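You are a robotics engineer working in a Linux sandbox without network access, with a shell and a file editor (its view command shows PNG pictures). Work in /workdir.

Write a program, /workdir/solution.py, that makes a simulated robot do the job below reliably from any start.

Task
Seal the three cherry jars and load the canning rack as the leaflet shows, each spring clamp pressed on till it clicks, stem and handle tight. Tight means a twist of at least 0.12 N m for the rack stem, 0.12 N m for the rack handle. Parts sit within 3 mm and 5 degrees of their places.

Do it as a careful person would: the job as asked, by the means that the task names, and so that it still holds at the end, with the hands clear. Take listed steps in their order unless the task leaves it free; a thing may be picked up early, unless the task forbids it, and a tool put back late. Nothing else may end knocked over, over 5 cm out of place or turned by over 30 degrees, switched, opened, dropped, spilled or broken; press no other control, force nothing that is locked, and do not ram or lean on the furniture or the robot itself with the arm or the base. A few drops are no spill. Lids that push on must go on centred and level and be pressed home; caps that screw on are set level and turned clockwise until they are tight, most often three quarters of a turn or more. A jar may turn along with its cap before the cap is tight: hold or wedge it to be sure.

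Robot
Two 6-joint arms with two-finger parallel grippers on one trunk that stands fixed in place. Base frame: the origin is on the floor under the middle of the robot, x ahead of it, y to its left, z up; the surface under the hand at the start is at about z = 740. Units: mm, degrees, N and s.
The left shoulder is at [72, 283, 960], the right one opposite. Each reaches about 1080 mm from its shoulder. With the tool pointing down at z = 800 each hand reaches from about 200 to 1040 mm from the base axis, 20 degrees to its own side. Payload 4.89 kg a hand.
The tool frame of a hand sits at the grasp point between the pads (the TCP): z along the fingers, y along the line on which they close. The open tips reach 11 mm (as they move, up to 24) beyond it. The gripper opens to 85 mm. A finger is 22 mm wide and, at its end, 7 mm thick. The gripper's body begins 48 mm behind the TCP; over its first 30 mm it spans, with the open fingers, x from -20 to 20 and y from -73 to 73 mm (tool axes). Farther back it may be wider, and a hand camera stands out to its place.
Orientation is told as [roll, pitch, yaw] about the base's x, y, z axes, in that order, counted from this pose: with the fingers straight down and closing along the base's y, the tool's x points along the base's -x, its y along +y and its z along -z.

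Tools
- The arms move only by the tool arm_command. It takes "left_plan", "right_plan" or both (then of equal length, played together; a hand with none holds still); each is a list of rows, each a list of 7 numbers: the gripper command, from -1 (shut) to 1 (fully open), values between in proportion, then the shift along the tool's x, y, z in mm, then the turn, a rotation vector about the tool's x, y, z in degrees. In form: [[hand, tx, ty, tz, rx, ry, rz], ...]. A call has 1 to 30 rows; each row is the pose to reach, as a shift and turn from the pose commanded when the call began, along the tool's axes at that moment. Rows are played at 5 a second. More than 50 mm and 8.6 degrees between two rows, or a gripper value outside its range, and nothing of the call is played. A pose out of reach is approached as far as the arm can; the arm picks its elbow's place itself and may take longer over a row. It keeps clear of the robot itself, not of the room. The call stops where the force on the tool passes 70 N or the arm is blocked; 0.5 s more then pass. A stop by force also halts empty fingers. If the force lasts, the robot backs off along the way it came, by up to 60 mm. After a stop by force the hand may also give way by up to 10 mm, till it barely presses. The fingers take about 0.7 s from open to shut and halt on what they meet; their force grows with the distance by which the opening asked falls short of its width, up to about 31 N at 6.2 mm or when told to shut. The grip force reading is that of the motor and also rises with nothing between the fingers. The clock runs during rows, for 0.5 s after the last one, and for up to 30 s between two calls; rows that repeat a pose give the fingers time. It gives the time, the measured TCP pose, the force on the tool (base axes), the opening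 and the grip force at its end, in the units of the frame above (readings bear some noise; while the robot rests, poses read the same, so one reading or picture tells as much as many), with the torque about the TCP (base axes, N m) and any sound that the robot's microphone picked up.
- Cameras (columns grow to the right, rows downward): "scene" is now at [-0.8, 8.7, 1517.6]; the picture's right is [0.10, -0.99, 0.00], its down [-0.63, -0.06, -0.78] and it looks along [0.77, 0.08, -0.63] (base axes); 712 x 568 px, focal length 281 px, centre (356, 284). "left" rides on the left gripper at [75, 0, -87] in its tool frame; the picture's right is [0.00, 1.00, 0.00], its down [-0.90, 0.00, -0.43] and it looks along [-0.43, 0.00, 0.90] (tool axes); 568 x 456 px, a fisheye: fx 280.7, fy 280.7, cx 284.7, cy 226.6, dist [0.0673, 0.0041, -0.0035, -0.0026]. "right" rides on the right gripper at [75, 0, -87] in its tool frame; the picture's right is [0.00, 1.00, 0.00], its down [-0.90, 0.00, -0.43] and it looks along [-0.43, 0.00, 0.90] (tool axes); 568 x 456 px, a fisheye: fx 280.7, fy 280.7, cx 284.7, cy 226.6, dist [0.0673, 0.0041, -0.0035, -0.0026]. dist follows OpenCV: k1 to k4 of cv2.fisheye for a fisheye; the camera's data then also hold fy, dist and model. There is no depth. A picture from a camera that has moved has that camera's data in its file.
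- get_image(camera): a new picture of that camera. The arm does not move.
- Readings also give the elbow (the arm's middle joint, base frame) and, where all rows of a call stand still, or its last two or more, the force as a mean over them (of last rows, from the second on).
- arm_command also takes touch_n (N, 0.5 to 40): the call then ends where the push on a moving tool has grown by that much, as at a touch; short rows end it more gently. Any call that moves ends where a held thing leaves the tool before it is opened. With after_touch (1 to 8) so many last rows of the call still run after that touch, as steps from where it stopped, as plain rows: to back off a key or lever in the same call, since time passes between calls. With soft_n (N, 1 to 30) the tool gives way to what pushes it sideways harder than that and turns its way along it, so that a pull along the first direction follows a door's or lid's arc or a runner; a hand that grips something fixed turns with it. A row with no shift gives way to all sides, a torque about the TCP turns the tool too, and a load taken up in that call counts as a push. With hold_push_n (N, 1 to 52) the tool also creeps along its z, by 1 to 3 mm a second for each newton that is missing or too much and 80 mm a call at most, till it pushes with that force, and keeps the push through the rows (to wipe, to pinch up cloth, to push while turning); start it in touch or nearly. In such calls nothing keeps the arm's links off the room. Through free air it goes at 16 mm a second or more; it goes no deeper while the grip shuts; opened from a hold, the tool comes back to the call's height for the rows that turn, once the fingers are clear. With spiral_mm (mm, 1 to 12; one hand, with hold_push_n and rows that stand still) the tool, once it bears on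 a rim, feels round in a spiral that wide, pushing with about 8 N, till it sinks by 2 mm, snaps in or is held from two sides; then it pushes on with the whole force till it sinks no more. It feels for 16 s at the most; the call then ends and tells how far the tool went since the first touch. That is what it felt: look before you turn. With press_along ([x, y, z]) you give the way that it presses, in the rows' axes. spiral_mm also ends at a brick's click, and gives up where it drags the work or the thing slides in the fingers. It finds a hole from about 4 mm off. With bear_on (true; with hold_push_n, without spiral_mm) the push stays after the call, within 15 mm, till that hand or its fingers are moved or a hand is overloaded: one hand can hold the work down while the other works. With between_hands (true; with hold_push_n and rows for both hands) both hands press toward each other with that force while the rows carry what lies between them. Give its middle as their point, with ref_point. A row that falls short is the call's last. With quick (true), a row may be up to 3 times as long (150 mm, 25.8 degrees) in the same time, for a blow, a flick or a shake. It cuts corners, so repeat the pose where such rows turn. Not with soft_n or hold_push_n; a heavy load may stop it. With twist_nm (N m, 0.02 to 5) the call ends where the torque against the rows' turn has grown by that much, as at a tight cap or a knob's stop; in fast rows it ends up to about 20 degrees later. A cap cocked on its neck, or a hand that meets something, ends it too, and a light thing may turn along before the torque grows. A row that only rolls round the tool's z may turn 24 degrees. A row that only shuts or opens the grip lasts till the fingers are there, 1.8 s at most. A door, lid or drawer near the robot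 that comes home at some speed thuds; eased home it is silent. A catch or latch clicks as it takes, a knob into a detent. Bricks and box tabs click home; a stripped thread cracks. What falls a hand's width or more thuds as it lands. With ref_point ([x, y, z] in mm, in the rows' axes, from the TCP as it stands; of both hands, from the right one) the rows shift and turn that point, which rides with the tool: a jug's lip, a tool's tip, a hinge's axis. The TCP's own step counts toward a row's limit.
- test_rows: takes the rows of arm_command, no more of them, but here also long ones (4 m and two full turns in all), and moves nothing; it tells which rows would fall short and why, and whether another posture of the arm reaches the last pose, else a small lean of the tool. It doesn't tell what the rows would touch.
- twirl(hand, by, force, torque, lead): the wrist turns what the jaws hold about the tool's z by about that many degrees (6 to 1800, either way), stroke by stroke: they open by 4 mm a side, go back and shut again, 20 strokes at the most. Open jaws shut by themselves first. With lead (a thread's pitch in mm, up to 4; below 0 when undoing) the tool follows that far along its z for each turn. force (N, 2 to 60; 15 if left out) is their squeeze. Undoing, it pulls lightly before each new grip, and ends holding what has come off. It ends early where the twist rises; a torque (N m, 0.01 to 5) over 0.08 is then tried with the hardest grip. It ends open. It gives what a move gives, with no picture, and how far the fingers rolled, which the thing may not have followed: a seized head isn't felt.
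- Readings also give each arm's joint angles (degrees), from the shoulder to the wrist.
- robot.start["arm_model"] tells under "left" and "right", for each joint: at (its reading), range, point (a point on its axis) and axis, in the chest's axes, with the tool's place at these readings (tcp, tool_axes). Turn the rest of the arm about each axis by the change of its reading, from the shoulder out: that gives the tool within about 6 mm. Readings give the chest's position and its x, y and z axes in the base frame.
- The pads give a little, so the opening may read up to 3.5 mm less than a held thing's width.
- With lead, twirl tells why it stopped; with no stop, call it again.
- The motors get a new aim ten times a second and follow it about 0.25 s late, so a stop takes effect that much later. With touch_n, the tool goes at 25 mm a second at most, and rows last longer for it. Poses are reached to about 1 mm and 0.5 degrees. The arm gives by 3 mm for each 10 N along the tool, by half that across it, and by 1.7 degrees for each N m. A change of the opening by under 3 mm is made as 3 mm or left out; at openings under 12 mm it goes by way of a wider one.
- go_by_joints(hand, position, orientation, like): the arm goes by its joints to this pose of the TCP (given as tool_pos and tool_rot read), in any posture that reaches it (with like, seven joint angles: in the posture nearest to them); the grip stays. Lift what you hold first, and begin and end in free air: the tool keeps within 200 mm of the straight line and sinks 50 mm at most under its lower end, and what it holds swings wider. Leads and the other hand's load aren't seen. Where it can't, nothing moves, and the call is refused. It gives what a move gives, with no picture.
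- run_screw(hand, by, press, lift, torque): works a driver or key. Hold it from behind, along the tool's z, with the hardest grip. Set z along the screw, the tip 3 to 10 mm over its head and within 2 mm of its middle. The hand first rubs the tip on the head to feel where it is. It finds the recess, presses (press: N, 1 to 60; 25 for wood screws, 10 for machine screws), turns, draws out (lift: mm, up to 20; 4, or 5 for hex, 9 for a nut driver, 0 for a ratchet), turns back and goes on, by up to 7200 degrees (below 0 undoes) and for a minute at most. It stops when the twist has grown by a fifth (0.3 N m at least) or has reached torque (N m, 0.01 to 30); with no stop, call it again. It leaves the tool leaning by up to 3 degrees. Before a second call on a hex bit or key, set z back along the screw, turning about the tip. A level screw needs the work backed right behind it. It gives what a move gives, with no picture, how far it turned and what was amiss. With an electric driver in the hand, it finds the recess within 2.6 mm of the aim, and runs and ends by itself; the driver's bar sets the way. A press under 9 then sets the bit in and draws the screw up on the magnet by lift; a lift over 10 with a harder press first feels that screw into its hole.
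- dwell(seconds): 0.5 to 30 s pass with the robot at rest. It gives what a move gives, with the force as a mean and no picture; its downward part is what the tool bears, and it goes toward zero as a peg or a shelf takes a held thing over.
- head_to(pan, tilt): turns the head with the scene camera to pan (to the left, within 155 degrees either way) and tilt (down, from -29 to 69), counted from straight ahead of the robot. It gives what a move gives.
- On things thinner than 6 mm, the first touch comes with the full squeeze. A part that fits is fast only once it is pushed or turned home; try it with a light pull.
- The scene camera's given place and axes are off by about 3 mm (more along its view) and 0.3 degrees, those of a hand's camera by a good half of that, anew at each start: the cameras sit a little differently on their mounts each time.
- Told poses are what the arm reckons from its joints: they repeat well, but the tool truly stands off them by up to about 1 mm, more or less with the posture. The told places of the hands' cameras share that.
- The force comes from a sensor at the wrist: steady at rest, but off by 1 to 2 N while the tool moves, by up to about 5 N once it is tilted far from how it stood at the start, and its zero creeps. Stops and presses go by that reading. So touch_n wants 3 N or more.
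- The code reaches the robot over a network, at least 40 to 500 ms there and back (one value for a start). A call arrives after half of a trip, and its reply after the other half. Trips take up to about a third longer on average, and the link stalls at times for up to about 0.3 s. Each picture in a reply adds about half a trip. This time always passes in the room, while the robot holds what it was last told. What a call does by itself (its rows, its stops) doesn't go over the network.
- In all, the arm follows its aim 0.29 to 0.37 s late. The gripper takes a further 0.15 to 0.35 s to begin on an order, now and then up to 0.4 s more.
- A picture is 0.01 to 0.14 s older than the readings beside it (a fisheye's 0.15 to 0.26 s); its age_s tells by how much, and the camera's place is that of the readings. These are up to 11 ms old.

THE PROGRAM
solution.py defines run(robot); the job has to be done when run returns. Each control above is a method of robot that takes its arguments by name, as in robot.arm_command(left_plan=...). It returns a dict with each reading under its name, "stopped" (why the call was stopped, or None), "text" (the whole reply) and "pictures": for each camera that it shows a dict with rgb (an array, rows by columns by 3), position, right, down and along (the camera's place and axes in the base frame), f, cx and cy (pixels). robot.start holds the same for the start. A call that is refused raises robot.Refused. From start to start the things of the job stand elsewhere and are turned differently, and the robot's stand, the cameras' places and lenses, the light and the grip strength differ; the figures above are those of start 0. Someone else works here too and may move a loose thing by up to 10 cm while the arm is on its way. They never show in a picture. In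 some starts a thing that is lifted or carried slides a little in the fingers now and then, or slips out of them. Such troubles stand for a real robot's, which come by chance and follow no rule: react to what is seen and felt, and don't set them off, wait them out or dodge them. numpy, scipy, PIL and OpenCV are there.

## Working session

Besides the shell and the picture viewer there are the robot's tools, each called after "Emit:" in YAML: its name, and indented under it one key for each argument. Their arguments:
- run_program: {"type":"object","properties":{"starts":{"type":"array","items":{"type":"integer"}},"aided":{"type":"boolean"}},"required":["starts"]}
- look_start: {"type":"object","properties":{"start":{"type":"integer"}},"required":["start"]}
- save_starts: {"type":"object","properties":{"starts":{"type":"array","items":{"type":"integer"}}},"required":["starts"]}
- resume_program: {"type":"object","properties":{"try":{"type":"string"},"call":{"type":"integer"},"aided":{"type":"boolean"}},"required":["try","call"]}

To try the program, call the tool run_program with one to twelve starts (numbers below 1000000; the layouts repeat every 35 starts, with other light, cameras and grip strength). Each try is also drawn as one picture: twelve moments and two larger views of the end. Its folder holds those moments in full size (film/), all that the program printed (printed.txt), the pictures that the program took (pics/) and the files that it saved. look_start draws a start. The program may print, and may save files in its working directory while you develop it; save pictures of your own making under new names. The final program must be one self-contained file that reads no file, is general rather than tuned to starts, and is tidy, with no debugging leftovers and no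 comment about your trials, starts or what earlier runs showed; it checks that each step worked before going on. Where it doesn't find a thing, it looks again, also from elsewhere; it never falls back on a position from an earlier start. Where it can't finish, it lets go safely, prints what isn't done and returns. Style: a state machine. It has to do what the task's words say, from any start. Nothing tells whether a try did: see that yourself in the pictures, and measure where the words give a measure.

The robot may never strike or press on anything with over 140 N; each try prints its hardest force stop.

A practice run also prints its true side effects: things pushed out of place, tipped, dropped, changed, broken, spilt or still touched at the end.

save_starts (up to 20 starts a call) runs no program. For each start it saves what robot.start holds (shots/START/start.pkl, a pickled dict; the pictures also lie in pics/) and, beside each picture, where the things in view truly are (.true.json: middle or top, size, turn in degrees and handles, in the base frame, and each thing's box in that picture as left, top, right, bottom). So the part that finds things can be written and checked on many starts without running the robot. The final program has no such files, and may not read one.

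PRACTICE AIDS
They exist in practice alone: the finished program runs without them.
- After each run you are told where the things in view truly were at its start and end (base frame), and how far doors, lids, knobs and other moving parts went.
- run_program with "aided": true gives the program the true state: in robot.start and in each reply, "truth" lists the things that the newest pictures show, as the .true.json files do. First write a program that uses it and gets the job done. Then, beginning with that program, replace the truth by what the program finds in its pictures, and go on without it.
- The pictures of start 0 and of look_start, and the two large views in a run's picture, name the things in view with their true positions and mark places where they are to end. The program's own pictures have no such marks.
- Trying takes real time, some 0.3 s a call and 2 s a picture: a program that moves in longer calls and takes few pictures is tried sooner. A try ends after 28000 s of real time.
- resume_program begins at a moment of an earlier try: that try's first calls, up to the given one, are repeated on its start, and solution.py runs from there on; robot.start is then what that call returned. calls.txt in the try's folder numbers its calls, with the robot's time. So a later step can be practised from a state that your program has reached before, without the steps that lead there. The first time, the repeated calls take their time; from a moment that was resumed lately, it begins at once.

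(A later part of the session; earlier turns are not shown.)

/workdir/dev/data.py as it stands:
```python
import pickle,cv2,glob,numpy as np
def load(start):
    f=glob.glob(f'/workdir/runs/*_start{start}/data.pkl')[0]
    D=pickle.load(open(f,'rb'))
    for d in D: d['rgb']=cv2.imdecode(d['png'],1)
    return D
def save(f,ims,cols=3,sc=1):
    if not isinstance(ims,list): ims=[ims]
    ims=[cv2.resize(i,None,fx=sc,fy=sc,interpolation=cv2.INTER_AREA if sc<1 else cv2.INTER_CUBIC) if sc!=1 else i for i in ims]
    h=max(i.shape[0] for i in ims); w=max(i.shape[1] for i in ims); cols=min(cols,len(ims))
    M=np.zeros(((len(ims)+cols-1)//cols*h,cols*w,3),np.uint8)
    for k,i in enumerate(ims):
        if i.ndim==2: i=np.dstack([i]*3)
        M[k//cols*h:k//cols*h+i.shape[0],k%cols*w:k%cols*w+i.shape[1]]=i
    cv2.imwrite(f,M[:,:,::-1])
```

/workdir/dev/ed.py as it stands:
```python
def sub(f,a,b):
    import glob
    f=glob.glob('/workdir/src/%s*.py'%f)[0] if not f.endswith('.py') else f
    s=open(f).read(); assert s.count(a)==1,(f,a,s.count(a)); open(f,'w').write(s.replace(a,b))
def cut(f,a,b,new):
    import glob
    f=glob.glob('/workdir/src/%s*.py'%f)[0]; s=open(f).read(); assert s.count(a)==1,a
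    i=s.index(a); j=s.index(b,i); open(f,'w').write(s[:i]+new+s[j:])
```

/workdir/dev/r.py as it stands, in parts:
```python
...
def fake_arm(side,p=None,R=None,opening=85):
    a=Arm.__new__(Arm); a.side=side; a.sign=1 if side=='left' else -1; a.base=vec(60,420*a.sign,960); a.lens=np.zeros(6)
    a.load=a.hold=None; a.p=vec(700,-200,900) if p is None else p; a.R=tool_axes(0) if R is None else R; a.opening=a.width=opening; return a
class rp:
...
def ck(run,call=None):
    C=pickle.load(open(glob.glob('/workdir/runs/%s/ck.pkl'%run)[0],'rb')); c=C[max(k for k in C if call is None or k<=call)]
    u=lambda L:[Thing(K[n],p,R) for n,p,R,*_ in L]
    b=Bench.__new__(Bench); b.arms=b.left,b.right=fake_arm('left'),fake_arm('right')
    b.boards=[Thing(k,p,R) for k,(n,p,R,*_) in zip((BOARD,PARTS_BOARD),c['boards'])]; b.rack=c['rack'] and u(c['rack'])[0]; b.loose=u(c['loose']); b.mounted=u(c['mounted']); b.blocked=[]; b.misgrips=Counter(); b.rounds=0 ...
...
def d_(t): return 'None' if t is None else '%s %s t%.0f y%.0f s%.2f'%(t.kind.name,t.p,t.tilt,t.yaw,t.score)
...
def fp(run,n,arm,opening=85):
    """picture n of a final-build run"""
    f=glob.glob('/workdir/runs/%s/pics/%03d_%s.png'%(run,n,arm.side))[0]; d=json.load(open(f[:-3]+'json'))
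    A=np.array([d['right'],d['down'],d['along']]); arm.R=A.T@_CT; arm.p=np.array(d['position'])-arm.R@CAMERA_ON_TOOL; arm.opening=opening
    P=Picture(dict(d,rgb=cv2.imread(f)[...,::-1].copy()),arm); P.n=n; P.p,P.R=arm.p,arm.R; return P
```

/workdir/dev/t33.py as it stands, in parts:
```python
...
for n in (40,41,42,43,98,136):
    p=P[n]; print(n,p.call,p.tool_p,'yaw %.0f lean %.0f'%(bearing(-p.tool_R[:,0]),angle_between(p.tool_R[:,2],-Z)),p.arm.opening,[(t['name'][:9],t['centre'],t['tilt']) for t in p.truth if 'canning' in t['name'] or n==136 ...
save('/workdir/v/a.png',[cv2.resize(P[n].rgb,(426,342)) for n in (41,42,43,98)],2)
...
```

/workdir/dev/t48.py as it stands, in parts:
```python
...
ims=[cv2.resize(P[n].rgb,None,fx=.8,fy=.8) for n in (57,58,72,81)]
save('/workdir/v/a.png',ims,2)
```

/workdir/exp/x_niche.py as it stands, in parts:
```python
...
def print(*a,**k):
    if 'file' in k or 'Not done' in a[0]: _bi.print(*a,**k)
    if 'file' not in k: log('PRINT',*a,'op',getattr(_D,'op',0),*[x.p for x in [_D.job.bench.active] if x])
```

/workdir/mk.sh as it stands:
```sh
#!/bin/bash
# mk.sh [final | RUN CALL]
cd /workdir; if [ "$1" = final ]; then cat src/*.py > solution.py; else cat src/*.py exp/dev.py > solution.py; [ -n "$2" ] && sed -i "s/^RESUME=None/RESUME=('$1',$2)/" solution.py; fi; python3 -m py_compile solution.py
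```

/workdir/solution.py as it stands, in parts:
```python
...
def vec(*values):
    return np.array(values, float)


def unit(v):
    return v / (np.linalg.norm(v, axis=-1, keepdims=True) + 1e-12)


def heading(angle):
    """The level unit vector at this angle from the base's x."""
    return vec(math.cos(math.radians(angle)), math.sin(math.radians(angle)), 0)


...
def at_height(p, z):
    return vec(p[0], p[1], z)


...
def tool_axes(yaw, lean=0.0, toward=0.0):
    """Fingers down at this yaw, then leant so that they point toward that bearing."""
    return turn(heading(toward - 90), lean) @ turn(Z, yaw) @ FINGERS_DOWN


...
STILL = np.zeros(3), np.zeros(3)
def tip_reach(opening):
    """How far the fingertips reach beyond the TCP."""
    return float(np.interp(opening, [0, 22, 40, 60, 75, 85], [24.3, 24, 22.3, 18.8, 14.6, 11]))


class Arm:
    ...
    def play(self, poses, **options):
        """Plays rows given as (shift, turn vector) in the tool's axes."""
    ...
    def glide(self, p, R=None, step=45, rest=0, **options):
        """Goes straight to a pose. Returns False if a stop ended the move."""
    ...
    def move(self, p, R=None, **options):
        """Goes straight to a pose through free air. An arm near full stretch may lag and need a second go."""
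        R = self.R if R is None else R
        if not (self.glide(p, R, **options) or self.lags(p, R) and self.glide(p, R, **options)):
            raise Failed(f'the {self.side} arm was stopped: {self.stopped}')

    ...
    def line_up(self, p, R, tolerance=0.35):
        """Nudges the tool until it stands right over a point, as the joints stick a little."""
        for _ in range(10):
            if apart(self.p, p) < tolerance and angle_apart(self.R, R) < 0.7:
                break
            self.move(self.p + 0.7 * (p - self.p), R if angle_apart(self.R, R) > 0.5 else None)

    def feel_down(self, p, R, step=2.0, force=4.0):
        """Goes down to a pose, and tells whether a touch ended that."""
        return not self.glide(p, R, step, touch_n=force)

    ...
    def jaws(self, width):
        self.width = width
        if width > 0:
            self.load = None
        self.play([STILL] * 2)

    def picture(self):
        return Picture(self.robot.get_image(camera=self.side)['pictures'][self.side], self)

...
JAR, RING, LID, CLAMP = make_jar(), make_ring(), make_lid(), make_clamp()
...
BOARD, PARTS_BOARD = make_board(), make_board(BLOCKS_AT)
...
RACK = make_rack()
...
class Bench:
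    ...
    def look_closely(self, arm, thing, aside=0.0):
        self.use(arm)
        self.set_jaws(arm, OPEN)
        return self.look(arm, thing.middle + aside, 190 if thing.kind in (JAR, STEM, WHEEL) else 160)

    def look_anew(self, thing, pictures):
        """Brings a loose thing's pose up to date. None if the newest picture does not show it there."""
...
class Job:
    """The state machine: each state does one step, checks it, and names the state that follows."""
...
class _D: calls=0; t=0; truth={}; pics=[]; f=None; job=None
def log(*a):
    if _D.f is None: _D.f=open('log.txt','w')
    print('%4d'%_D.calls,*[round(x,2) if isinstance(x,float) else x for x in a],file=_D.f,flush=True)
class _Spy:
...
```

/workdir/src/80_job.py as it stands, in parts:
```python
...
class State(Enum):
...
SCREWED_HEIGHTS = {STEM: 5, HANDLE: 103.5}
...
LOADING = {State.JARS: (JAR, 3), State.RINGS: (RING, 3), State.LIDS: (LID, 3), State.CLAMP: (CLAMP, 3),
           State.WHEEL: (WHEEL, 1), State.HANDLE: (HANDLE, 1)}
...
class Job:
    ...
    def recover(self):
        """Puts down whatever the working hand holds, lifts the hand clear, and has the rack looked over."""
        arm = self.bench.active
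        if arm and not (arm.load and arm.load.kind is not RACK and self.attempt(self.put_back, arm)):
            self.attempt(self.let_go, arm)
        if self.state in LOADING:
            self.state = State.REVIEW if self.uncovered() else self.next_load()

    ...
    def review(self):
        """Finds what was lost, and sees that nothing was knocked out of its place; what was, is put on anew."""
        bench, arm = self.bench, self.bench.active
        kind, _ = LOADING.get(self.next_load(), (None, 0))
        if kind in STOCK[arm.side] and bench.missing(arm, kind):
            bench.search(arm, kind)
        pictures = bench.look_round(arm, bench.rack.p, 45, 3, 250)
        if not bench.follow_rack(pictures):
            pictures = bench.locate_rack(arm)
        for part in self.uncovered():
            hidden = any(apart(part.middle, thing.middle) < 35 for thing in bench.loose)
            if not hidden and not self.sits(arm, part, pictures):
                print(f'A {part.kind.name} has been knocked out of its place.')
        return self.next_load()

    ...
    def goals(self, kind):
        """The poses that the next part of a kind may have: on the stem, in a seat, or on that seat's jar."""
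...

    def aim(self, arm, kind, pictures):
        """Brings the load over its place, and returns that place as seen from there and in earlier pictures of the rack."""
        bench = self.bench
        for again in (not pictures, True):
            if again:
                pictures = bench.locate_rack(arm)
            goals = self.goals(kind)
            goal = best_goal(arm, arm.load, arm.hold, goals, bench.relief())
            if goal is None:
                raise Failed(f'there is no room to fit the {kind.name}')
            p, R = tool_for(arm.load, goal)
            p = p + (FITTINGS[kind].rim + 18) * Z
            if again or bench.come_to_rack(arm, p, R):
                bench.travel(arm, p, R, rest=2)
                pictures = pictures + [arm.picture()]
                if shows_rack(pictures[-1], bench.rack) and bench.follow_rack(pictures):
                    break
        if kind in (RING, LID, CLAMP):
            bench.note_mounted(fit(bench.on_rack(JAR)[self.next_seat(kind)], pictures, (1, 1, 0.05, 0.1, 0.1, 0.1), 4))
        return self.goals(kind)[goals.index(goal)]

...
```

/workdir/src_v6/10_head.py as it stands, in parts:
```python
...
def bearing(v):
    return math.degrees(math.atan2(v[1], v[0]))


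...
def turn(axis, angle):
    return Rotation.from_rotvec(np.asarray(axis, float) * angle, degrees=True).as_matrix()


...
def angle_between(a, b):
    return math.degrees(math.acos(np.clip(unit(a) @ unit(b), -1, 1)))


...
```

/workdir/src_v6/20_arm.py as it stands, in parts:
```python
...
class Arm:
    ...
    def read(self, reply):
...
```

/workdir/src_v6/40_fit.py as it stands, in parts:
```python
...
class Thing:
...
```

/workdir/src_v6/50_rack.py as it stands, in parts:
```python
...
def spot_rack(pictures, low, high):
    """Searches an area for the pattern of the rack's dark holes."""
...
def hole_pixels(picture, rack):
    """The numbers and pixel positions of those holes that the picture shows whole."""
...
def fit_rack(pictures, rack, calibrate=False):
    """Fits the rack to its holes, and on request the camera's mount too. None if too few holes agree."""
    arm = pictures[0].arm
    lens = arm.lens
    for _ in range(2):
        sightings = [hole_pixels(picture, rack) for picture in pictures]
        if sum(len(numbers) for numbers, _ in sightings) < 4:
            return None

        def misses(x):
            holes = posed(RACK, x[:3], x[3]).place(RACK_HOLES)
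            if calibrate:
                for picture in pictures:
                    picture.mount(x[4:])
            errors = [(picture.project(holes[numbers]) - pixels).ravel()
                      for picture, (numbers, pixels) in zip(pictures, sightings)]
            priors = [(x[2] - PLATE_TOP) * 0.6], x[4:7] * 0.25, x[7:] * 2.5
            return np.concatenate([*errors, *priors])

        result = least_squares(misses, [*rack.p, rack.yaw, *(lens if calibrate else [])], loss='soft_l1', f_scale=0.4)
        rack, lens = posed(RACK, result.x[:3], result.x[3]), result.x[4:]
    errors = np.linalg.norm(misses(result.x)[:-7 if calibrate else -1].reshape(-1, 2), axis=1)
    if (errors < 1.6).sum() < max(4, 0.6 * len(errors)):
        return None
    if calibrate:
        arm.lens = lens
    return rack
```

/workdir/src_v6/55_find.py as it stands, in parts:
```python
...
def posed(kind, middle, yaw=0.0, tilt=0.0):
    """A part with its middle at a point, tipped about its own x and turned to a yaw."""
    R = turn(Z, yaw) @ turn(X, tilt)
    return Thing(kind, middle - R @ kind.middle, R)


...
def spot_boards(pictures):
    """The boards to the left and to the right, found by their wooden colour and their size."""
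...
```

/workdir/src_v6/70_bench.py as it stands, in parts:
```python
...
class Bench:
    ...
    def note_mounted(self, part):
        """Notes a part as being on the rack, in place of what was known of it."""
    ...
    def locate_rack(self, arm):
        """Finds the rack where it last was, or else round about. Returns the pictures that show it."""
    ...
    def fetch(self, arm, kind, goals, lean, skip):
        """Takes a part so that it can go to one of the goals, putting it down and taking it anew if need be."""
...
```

```bash
cd /workdir/dev; python3 - <<'E'
from ed import *
sub('50',"""        if sum(len(numbers) for numbers, _ in sightings) < 4:
""","""        if (min if calibrate else sum)(len(numbers) for numbers, _ in sightings) < 4:
""")
sub('50','''    """Fits the rack to its holes, and on request the camera's mount too. None if too few holes agree."""
''','''    """Fits the rack to its holes, and on request the camera's mount too, for which every picture must show them.

    Returns None if too few holes agree.
    """
''')
sub('80',"""        if self.state in LOADING:
            self.state = State.REVIEW""","""        if self.state is State.CAMERAS:
            self.state = State.RACK
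        elif self.state in LOADING:
            self.state = State.REVIEW""")
sub('80',"""        pictures = bench.locate_rack(arm)
        bench.fetch(arm, kind, self.goals(kind)""","""        pictures = bench.locate_rack(arm)
        if kind in SCREWED_HEIGHTS and self.stands_on_thread(kind):
            return
        bench.fetch(arm, kind, self.goals(kind)""")
sub('80',"""    def aim(self, arm, kind, pictures):
""",'''    def stands_on_thread(self, kind):
        """Whether a loose screw part stands about in its place. It then counts as on, as the rack might lift with it."""
        bench, place = self.bench, self.goals(kind)[0].p
        for part in bench.loose:
            if part.kind is kind and part.tilt < 15 and np.linalg.norm(part.p - place) < 11:
                bench.loose.remove(part)
                bench.note_mounted(posed(kind, place, part.yaw))
                return True
        return False

    def aim(self, arm, kind, pictures):
''')
E
cat > t51.py <<'E'
exec(open('r.py').read())
for s in range(137,149):
    P=rp('032_start%d'%s); C=pickle.load(open('/workdir/runs/032_start%d/ck.pkl'%s,'rb'))
    a=min(k for k in C if C[k]['state']=='CAMERAS'); b=min(k for k in C if C[k]['state']=='STEM')
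    rack=ck('032_start%d'%s,b).rack
    print(s,[len(hole_pixels(P[n],rack)[0]) for n in range(len(P)) if a<P.D[n]['call']<=b])
E
python3 t51.py; cd ..; ls runs/033_start152/pics | grep png | sed 's/_left.png//; s/_right.png/r/' | tr '\n' ' '; grep -n "def posed" -A4 src/55_find.py
```

```text
137 [14, 10, 14, 10, 13, 12, 15, 15, 15, 10, 15, 15]
138 [12, 11, 13, 10, 15, 12, 15, 15, 15, 10, 15, 15]
139 [13, 11, 14, 10, 13, 11, 15, 15, 15, 10, 15, 15]
140 [14, 11, 14, 10, 13, 11, 15, 15, 15, 10, 15, 15]
141 [14, 11, 14, 10, 14, 11, 15, 14, 15, 10, 15, 15]
142 [15, 14, 15, 10, 15, 14, 14, 13, 14, 10, 14, 11]
143 [15, 15, 15, 10, 15, 13, 14, 14, 14, 10, 14, 11]
144 [15, 11, 14, 10, 15, 12, 15, 13, 15, 10, 15, 15]
145 [14, 11, 13, 10, 15, 11, 15, 15, 15, 10, 15, 15]
146 [13, 11, 14, 10, 13, 11, 15, 15, 15, 10, 15, 14]
147 [15, 12, 15, 10, 14, 9, 15, 15, 15, 10, 15, 15]
148 [15, 12, 15, 10, 14, 11, 15, 15, 15, 10, 15, 15]
000 000r 000_scene.png 003r 006r 008r 011r 013r 015r 018r 020r 023r 025r 029 031 034 036 038 041 043 045 048 050 053 056 078 080 083 085 088 090 093 097r 100r 104r 106r 109r 111r 113r 116r 119r 134r 139r 152r 157r 219 222 225 240 243 261 265 268 271 274 284 288 301 303 305 309 312 324 327 340 343 346 351 355 364 366 368 370 373 375 378 381 384 394 396 408 410 413 418 422 430 432 434 436 438 440 444 446 448 450 453 456 471 475 483 485 488 492 495 505 507 509 511 513 515 518 520 522 524 528 531 539 543 558 562 578 580 582 584 587 591 599 601 603 605 607 609 612 614 616 618 621 625 633 635 637 639 641 643 646 648 650 653 656 659 673 675 677 679 681 683 686 688 690 692 695 698 707 709 711 713 715 717 720 722 724 39:def posed(kind, middle, yaw=0.0, tilt=0.0):
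40-    """A part with its middle at a point, tipped about its own x and turned to a yaw."""
41-    R = turn(Z, yaw) @ turn(X, tilt)
42-    return Thing(kind, middle - R @ kind.middle, R)
43-
```

View /workdir/runs/033_start152/film.png

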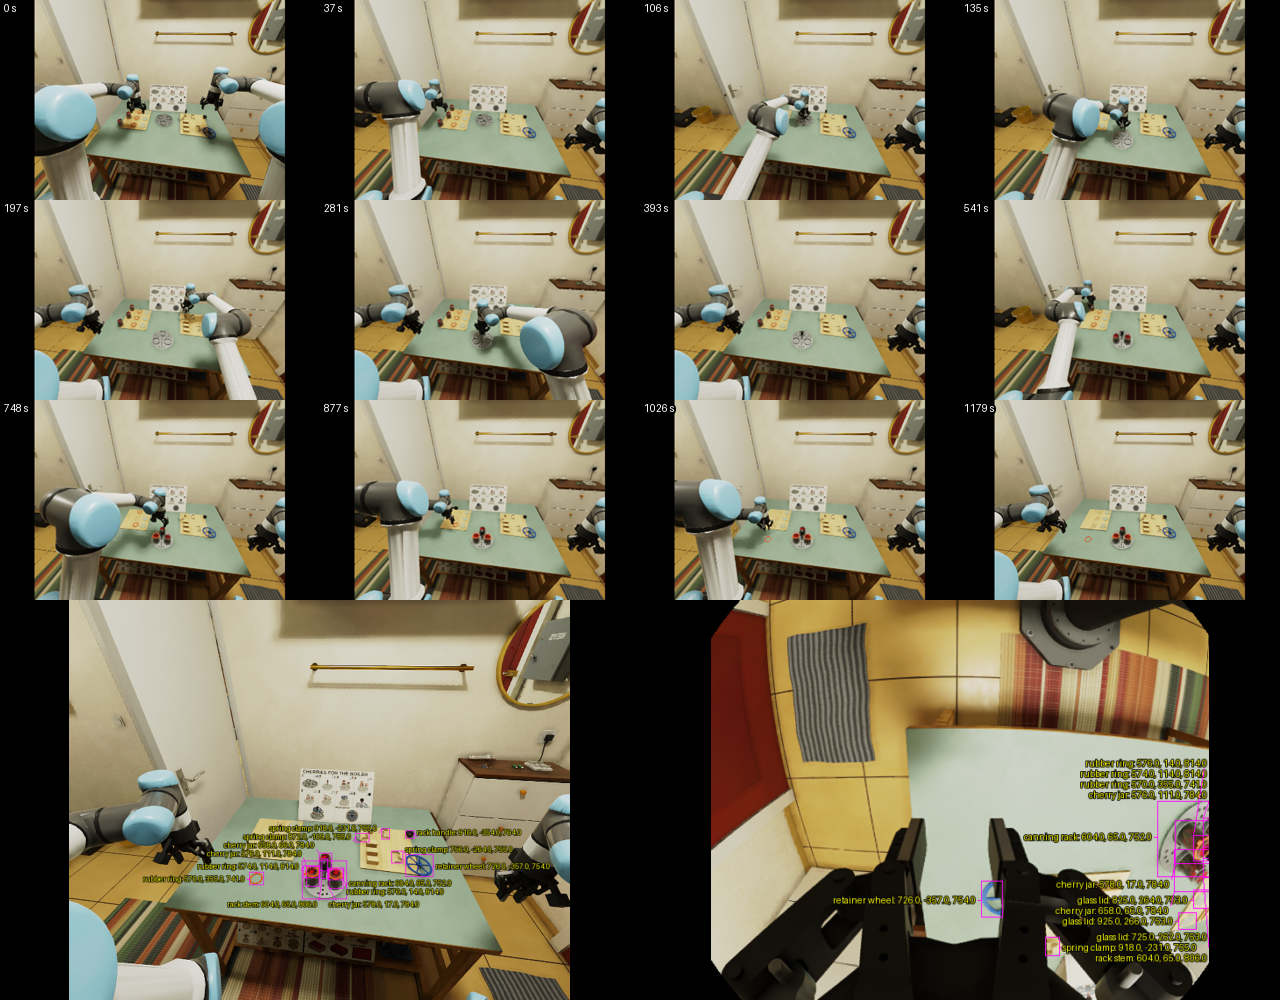

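```bash
cd /workdir/dev; python3 - <<'E'
from ed import *
sub('80',"posed(kind, place, part.yaw)","Thing(kind, place, turn(Z, part.yaw))")
E
cat > t52.py <<'E'
exec(open('r.py').read())
run='033_start152'; a=fake_arm('left'); ims=[]
for n in (378,381,384,394,396,408,410,413,418,450,453,456,485,488,492,495,524,528,531,584,587,591,618,621,625,653,656,659):
    p=fp(run,n,a); im=p.rgb[100:340,165:405].copy(); cv2.putText(im,str(n),(2,14),0,.5,(255,0,255),1); ims.append(im)
    print(n,p.p,'yaw %.0f lean %.0f'%(bearing(-p.R[:,0]),angle_between(p.R[:,2],-Z)))
save('/workdir/v/a.png',ims,7)
E
python3 t52.py
```

```text
378 [647.3  63.9 869.1] yaw 0 lean 0
381 [873.6 354.3 829.4] yaw 0 lean 0
384 [781.  353.9 842.6] yaw 0 lean 0
394 [697.6 217.1 859.4] yaw -38 lean 0
396 [552.  147.6 859.9] yaw -58 lean 0
408 [551.6 147.4 898.9] yaw -58 lean 0
410 [600.8  66.7 900.5] yaw -59 lean 0
413 [627.2  25.2 868.7] yaw -59 lean 0
418 [755.  294.1 828.2] yaw -59 lean 1
450 [641.9  40.3 869.2] yaw -31 lean 0
453 [955.3 313.7 829.6] yaw -51 lean 0
456 [877.9 352.  843.1] yaw 1 lean 0
485 [600.6  61.2 901.5] yaw 62 lean 0
488 [624.5 105.4 869. ] yaw 62 lean 0
492 [750.5 379.4 825.7] yaw 62 lean 0
495 [693.4 359.1 851.3] yaw 140 lean 0
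524 [568.2  93.6 868.8] yaw 140 lean 0
528 [683.8 364.6 828.6] yaw 141 lean 0
531 [691.1 357.6 848.9] yaw 141 lean 0
584 [645.5  79.5 869.5] yaw 20 lean 0
587 [615.1 371.7 812.6] yaw 20 lean 0
591 [605.4 368.2 831.7] yaw 20 lean 0
618 [645.8  79.8 868.5] yaw 20 lean 0
621 [614.4 371.2 814.2] yaw 20 lean 0
625 [606.1 367.1 831.6] yaw 20 lean 0
653 [646.1  80.1 869.4] yaw 20 lean 0
656 [614.4 371.1 813. ] yaw 20 lean 0
659 [606.4 367.5 831.6] yaw 20 lean 0
```

View /workdir/v/a.png

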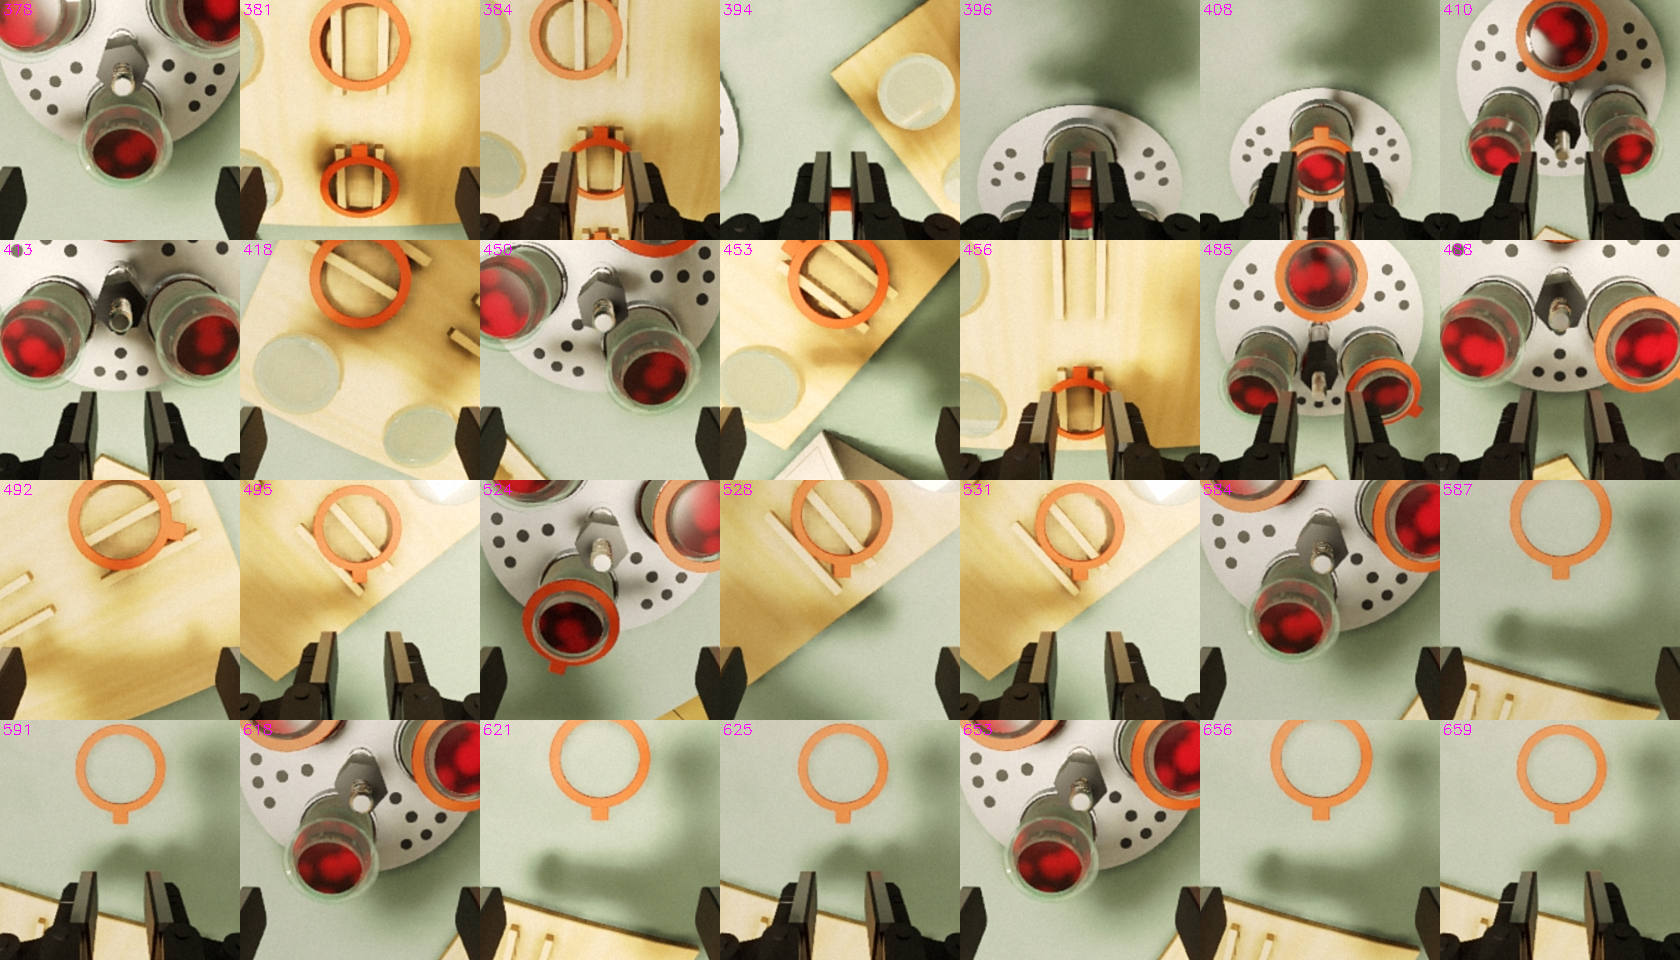

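```bash
cd /workdir; sed -n '588,600p' runs/033_start152/calls.txt | tr '\n' ';'; grep -n "^def \|^class " src/55_find.py; sed -n '/^def settle/,/^def spot_boards/p;/^def refit/,/^def examine/p' src/55_find.py; cd dev; python3 - <<'E'
exec(open('r.py').read())
run='033_start152'; a=fake_arm('left')
P=[fp(run,n,a) for n in (80,83,85,88,90,93)]
rack=spot_rack(P,(450,-250),(1050,350)); rack=fit_rack(P[1:],rack,True); print(d_(rack),list(np.round(a.lens,3)))
a2=fake_arm('left'); print(spot_boards([fp(run,n,a2) for n in (29,31,34,36,38,41,43,45,48,50)]+[fp(run,n,fake_arm('right')) for n in (3,6,8,11,13,15,18,20,23,25)]))
E
```

```text
588 1052.7 s arm_command;589 1052.9 s get_image;590 1055.0 s arm_command;591 1055.2 s get_image;592 1057.5 s arm_command;593 1060.4 s arm_command;594 1060.6 s get_image;595 1062.6 s arm_command;596 1062.8 s get_image;597 1064.8 s arm_command;598 1065.1 s get_image;599 1067.5 s arm_command;600 1069.0 s arm_command;6:class Ground:
24:def settle(thing, ground):
39:def posed(kind, middle, yaw=0.0, tilt=0.0):
45:def stood(kind, point, yaw, ground):
50:def best_views(pictures, point, count):
58:def spot_boards(pictures):
80:def redness(rgb, _):
85:def orangeness(rgb, _):
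90:def blueness(rgb, _):
94:def blackness(rgb, picture):
98:def oddness(rgb, _):
104:def directed(derivative):
111:def shifted(image, dx, dy):
115:def crisp_edge(rgb, dx, dy):
123:def thin_line(rgb, dx, dy):
130:def contour_template(points, tangents):
137:def region_template(inside, outside):
142:def spot(kind, pictures, low, high, allowed, lift=0):
190:def guesses(hint, ground):
229:def refit(thing, pictures, ground, reach=4):
241:def examine(hint, pictures, ground, reach=12):
254:def score_of(thing):
258:def footprint(thing):
263:def find(kind, count, pictures, ground, others, area):
297:def spoke_offset(wheel, pictures):
305:def on_table(boards, points):
def settle(thing, ground):
    """Lets a thing sink and tip until it rests on the ground."""
    for _ in range(4):
        skin = thing.place(thing.kind.skin)
        arms, gaps = skin - thing.middle, skin[:, 2] - ground.under(skin)
        low = gaps < gaps.min() + 14
        rise = np.column_stack([np.ones(low.sum()), arms[low, :2], -arms[low, :2]])
        x = linprog([1, 0.6, 0.6, 0.6, 0.6], -rise, gaps[low], bounds=[(None, None)] + [(0, 0.15)] * 4).x
        slope = x[1:3] - x[3:]
        thing = thing.moved(x[0] * Z, turn(vec(slope[1], -slope[0], 0), math.degrees(1)))
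        if np.abs(slope).max() < 0.01:
            break
    return thing


def posed(kind, middle, yaw=0.0, tilt=0.0):
    """A part with its middle at a point, tipped about its own x and turned to a yaw."""
    R = turn(Z, yaw) @ turn(X, tilt)
    return Thing(kind, middle - R @ kind.middle, R)


def stood(kind, point, yaw, ground):
    """A part that stands upright on the ground under a point."""
    return Thing(kind, at_height(point, ground.under(at_height(point, TABLE)[None])[0]), turn(Z, yaw))


def best_views(pictures, point, count):
    """The nearest pictures that show a point and its surroundings."""
    def cost(picture):
        hidden = 1 - picture.shows(picture.project(point + circle(30, 0, 8))).mean()
        return np.linalg.norm(picture.position - point) * (1 + hidden)
    return sorted(pictures, key=cost)[:count]


def spot_boards(pictures):
def refit(thing, pictures, ground, reach=4):
    """Fits a loose thing anew, resting on what is under it wherever the pictures allow that."""
    free = fit(thing, pictures, (reach, reach, 2, 4, 4, 8), reach)
    if thing.kind is STEM and free.tilt < 15:
        return fit(stood(STEM, free.middle, free.yaw, ground), pictures, LEVEL, 8)
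    rested = settle(free, ground)
    if abs(rested.middle[2] - free.middle[2]) > 7 or angle_apart(rested.R, free.R) > 10:
        return free
    rested = fit(rested, pictures, LEVEL, 5)
    return rested if rested.score > 0.8 * free.score else free


def examine(hint, pictures, ground, reach=12):
rack [602.6  62.5 747.3] t0 y123 s0.00 [np.float64(-1.023), np.float64(-0.554), np.float64(3.027), np.float64(0.405), np.float64(-0.172), np.float64(-0.094)]
[Thing(kind=Kind(name='board', contours=[<__main__.Line object at 0x7f55179d91d0>], skin=array([[-149.5, -130. ,    8. ],
       [ 149.5, -130. ,    8. ],
       [ 149.5,  130. ,    8. ],
       [-149.5,  130. ,    8. ]]), middle=array([0., 0., 8.]), holds=[], least=(0.2,), pale=None), p=array([821.1, 354.1, 740.1]), R=array([[ 1., -0., -0.],
       [ 0.,  1.,  0.],
       [ 0., -0.,  1.]]), score=2.8525783415755432), Thing(kind=Kind(name='board', contours=[<__main__.Line object at 0x7f55179d90f0>, <__main__.Line object at 0x7f55179d9240>, <__main__.Line object at 0x7f55179d92b0>, <__main__.Line object at 0x7f55179d9320>], skin=array([[-149.5, -130. ,    8. ],
       [ 149.5, -130. ,    8. ],
       [ 149.5,  130. ,    8. ],
       [-149.5,  130. ,    8. ]]), middle=array([0., 0., 8.]), holds=[], least=(0.2,), pale=None), p=array([ 821.9, -226.8,  739.6]), R=array([[ 1.,  0.,  0.],
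       [-0.,  1.,  0.],
       [ 0., -0.,  1.]]), score=2.3092933840245133)]
```

```bash
cd /workdir; paste <(grep get_image runs/033_start152/calls.txt | cut -d' ' -f1) <(ls runs/033_start152/pics | grep png | grep -v ^000 | cut -c1-3) | tr '\t\n' ': ' | fold -w 220 | tail -4; wc -l runs/033_start152/calls.txt; head -3 runs/033_start152/calls.txt
```

```text
7:327 299:340 302:343 305:346 310:351 313:355 322:364 324:366 326:368 328:370 330:373 332:375 335:378 338:381 341:384 350:394 352:396 364:408 366:410 369:413 374:418 377:422 385:430 387:432 389:434 391:436 393:438 395:44
0 398:444 400:446 402:448 404:450 407:453 410:456 424:471 428:475 436:483 438:485 441:488 445:492 448:495 457:505 459:507 461:509 463:511 465:513 467:515 470:518 472:520 474:522 476:524 479:528 482:531 490:539 494:543 50
8:558 512:562 528:578 530:580 532:582 534:584 537:587 540:591 548:599 550:601 552:603 554:605 556:607 558:609 561:612 563:614 565:616 567:618 570:621 573:625 581:633 583:635 585:637 587:639 589:641 591:643 594:646 596:64
8 598:650 601:653 604:656 607:659 620:673 622:675 624:677 626:679 628:681 630:683 633:686 635:688 637:690 639:692 642:695 645:698 653:707 655:709 657:711 659:713 661:715 663:717 666:720 668:722 670:724 672 runs/033_start152/calls.txt
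1 2.3 s arm_command
2 5.0 s arm_command
3 5.2 s get_image
```

```bash
cd /workdir; cat > exp/x_flat.py <<'E'

def run(robot):
    job=_D.job=Job(_Spy(robot)); b=job.bench; arm=b.left; b.active=arm
    arm.lens=vec(-1.023,-0.554,3.027,0.405,-0.172,-0.094); arm.width=22
    b.boards=[Thing(BOARD,vec(821.1,354.1,740),np.eye(3)),Thing(PARTS_BOARD,vec(821.9,-226.8,740),np.eye(3))]
    b.rack=posed(RACK,vec(602.6,62.5,747),3); ring=Thing(RING,vec(570,355,740),turn(Z,20)); b.loose=[ring]
    def st(tag): log('   ',tag,arm.p,'F',arm.force,'op %.1f'%arm.opening,'grip %.1f'%_D.last['left_finger_force'],arm.stopped[:50])
    def tru():
        return [(t['centre'],t['yaw'],t['tilt']) for t in _D.last.get('truth') or [] if 'ring' in t['name'] and t['centre'][2]<790]
    def trial(name,radial=43.5,lean=0,deeper=0.0,push=None,touch=3.5,width=0,opening=22,wall=None):
        log('TRIAL',name)
        try:
            P=[arm.picture()]; ring=b.look_anew(b.loose[0],P) or b.look_anew(b.loose[0],[b.look_closely(arm,b.loose[0])]); log('   truth',tru())
            point=ring.place(vec(radial,0,0)) if wall is None else ring.place(25*heading(wall)); closing=ring.R[:,1] if wall is None else ring.R@heading(wall)
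            closing=unit(at_height(closing,0))
            if closing@arm.R[:,1]<0: closing=-closing
            out=unit(at_height(point-ring.p,0)); down=unit(-Z*math.cos(math.radians(lean))-out*math.sin(math.radians(lean)))
            R=np.column_stack([np.cross(closing,down),closing,down])
            tips=at_height(point,740)+11*abs(math.sin(math.radians(lean)))*Z
            p=tips-tip_reach(10)*down
            if arm.width!=opening: arm.jaws(opening)
            arm.move(p+14*Z,R); arm.line_up(p+12*Z,R,0.5)
            t=arm.feel_down(p-3.5*Z,R,2,touch); st('touch %s dz %.1f'%(t,arm.p[2]-p[2]))
            if deeper: arm.play([(deeper*Z,np.zeros(3))]*2); st('deeper')
            if push:
                arm.play([STILL]*4,hold_push_n=push); st('pushed'); arm.width=width; arm.play([STILL]*5,hold_push_n=push)
            else: arm.width=width; arm.play([STILL]*2)
            st('shut'); low=arm.p
            arm.glide(arm.p+24*Z,step=6,rest=2); st('lifted'); arm.picture(); log('   truth',tru())
            arm.glide(low+1.5*Z,step=6); arm.width=opening; arm.play([STILL]*2); arm.glide(p+65*Z,tool_axes(bearing(-R[:,0])),rest=2)
        except Failed as e: log('FAILED',e); arm.width=22; arm.play([STILL]*2); arm.glide(arm.p+40*Z)
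    trial('plain'); trial('plain again')
    trial('deeper 1',deeper=1); trial('deeper 2.5',deeper=2.5)
    trial('push 4',push=4); trial('push 8',push=8); trial('push 15',push=15)
    trial('radial 41',radial=41); trial('radial 40 push 8',radial=40,push=8)
    trial('lean 6',lean=6); trial('lean 12',lean=12); trial('lean -10',lean=-10)
    trial('width 7',width=7); trial('width 7 push 8',width=7,push=8)
    trial('wall',wall=90,opening=18); trial('wall push 8',wall=90,opening=18,push=8)
    _pk.dump(_D.pics,open('pics.pkl','wb'))
E
./mk.sh; cat exp/x_flat.py >> solution.py; python3 -m py_compile solution.py
```

```text
(no output)
```

Emit:
resume_program:
  try: "033_start152"
  call: 540
  aided: true

```text
start 152: the program ran to its end; ended at 1242 s after 179 calls; force stops 2, the hardest at 91 N; side effects: none; picture: runs/036_start152/film.png
truly, at the start (base frame, mm): canning rack middle [844.0, 69.0, 752.0], turned -94.0 degrees; cherry jar middle [708.0, 479.0, 785.0], turned 78.0 degrees; rubber ring middle [721.0, 355.0, 757.0], turned 180.0 degrees; glass lid middle [725.0, 267.0, 753.0], turned -90.0 degrees; cherry jar middle [825.0, 440.0, 785.0], turned -90.0 degrees; rubber ring middle [821.0, 355.0, 757.0], turned 180.0 degrees; glass lid middle [825.0, 267.0, 753.0], turned -90.0 degrees; cherry jar middle [951.0, 448.0, 785.0], turned 58.0 degrees; rubber ring middle [921.0, 355.0, 757.0], turned 180.0 degrees; glass lid middle [925.0, 267.0, 753.0], turned -90.0 degrees; retainer wheel middle [726.0, -357.0, 754.0], turned -81.0 degrees; spring clamp middle [756.0, -264.0, 755.0], turned 4.0 degrees; spring clamp middle [918.0, -231.0, 755.0], turned 176.0 degrees; spring clamp middle [872.0, -109.0, 755.0], turned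 -57.0 degrees; rack stem middle [923.0, -154.0, 802.0], turned -92.0 degrees; rack handle middle [916.0, -354.0, 764.0], turned -82.0 degrees
truly, at the end (base frame, mm): canning rack middle [604.0, 65.0, 752.0], turned -148.0 degrees; cherry jar middle [576.0, 111.0, 784.0], turned 41.0 degrees; rubber ring middle [567.0, 356.0, 741.0], turned 15.0 degrees; glass lid middle [725.0, 262.0, 753.0], turned -89.0 degrees; cherry jar middle [578.0, 17.0, 784.0], turned -133.0 degrees; rubber ring middle [574.0, 114.0, 814.0], turned 122.0 degrees; glass lid middle [825.0, 264.0, 753.0], turned -89.0 degrees; cherry jar middle [658.0, 66.0, 784.0], turned 10.0 degrees; rubber ring middle [576.0, 14.0, 814.0], turned -118.0 degrees; glass lid middle [925.0, 266.0, 753.0], turned -89.0 degrees; retainer wheel middle [726.0, -357.0, 754.0], turned -81.0 degrees; spring clamp middle [756.0, -264.0, 755.0], turned 4.0 degrees; spring clamp middle [918.0, -231.0, 755.0], turned 176.0 degrees; spring clamp middle [872.0, -109.0, 755.0], turned -57.0 degrees; rack stem middle [604.0, 65.0, 806.0], turned -109.0 degrees; rack handle middle [916.0, -354.0, 764.0], turned -82.0 degrees
```

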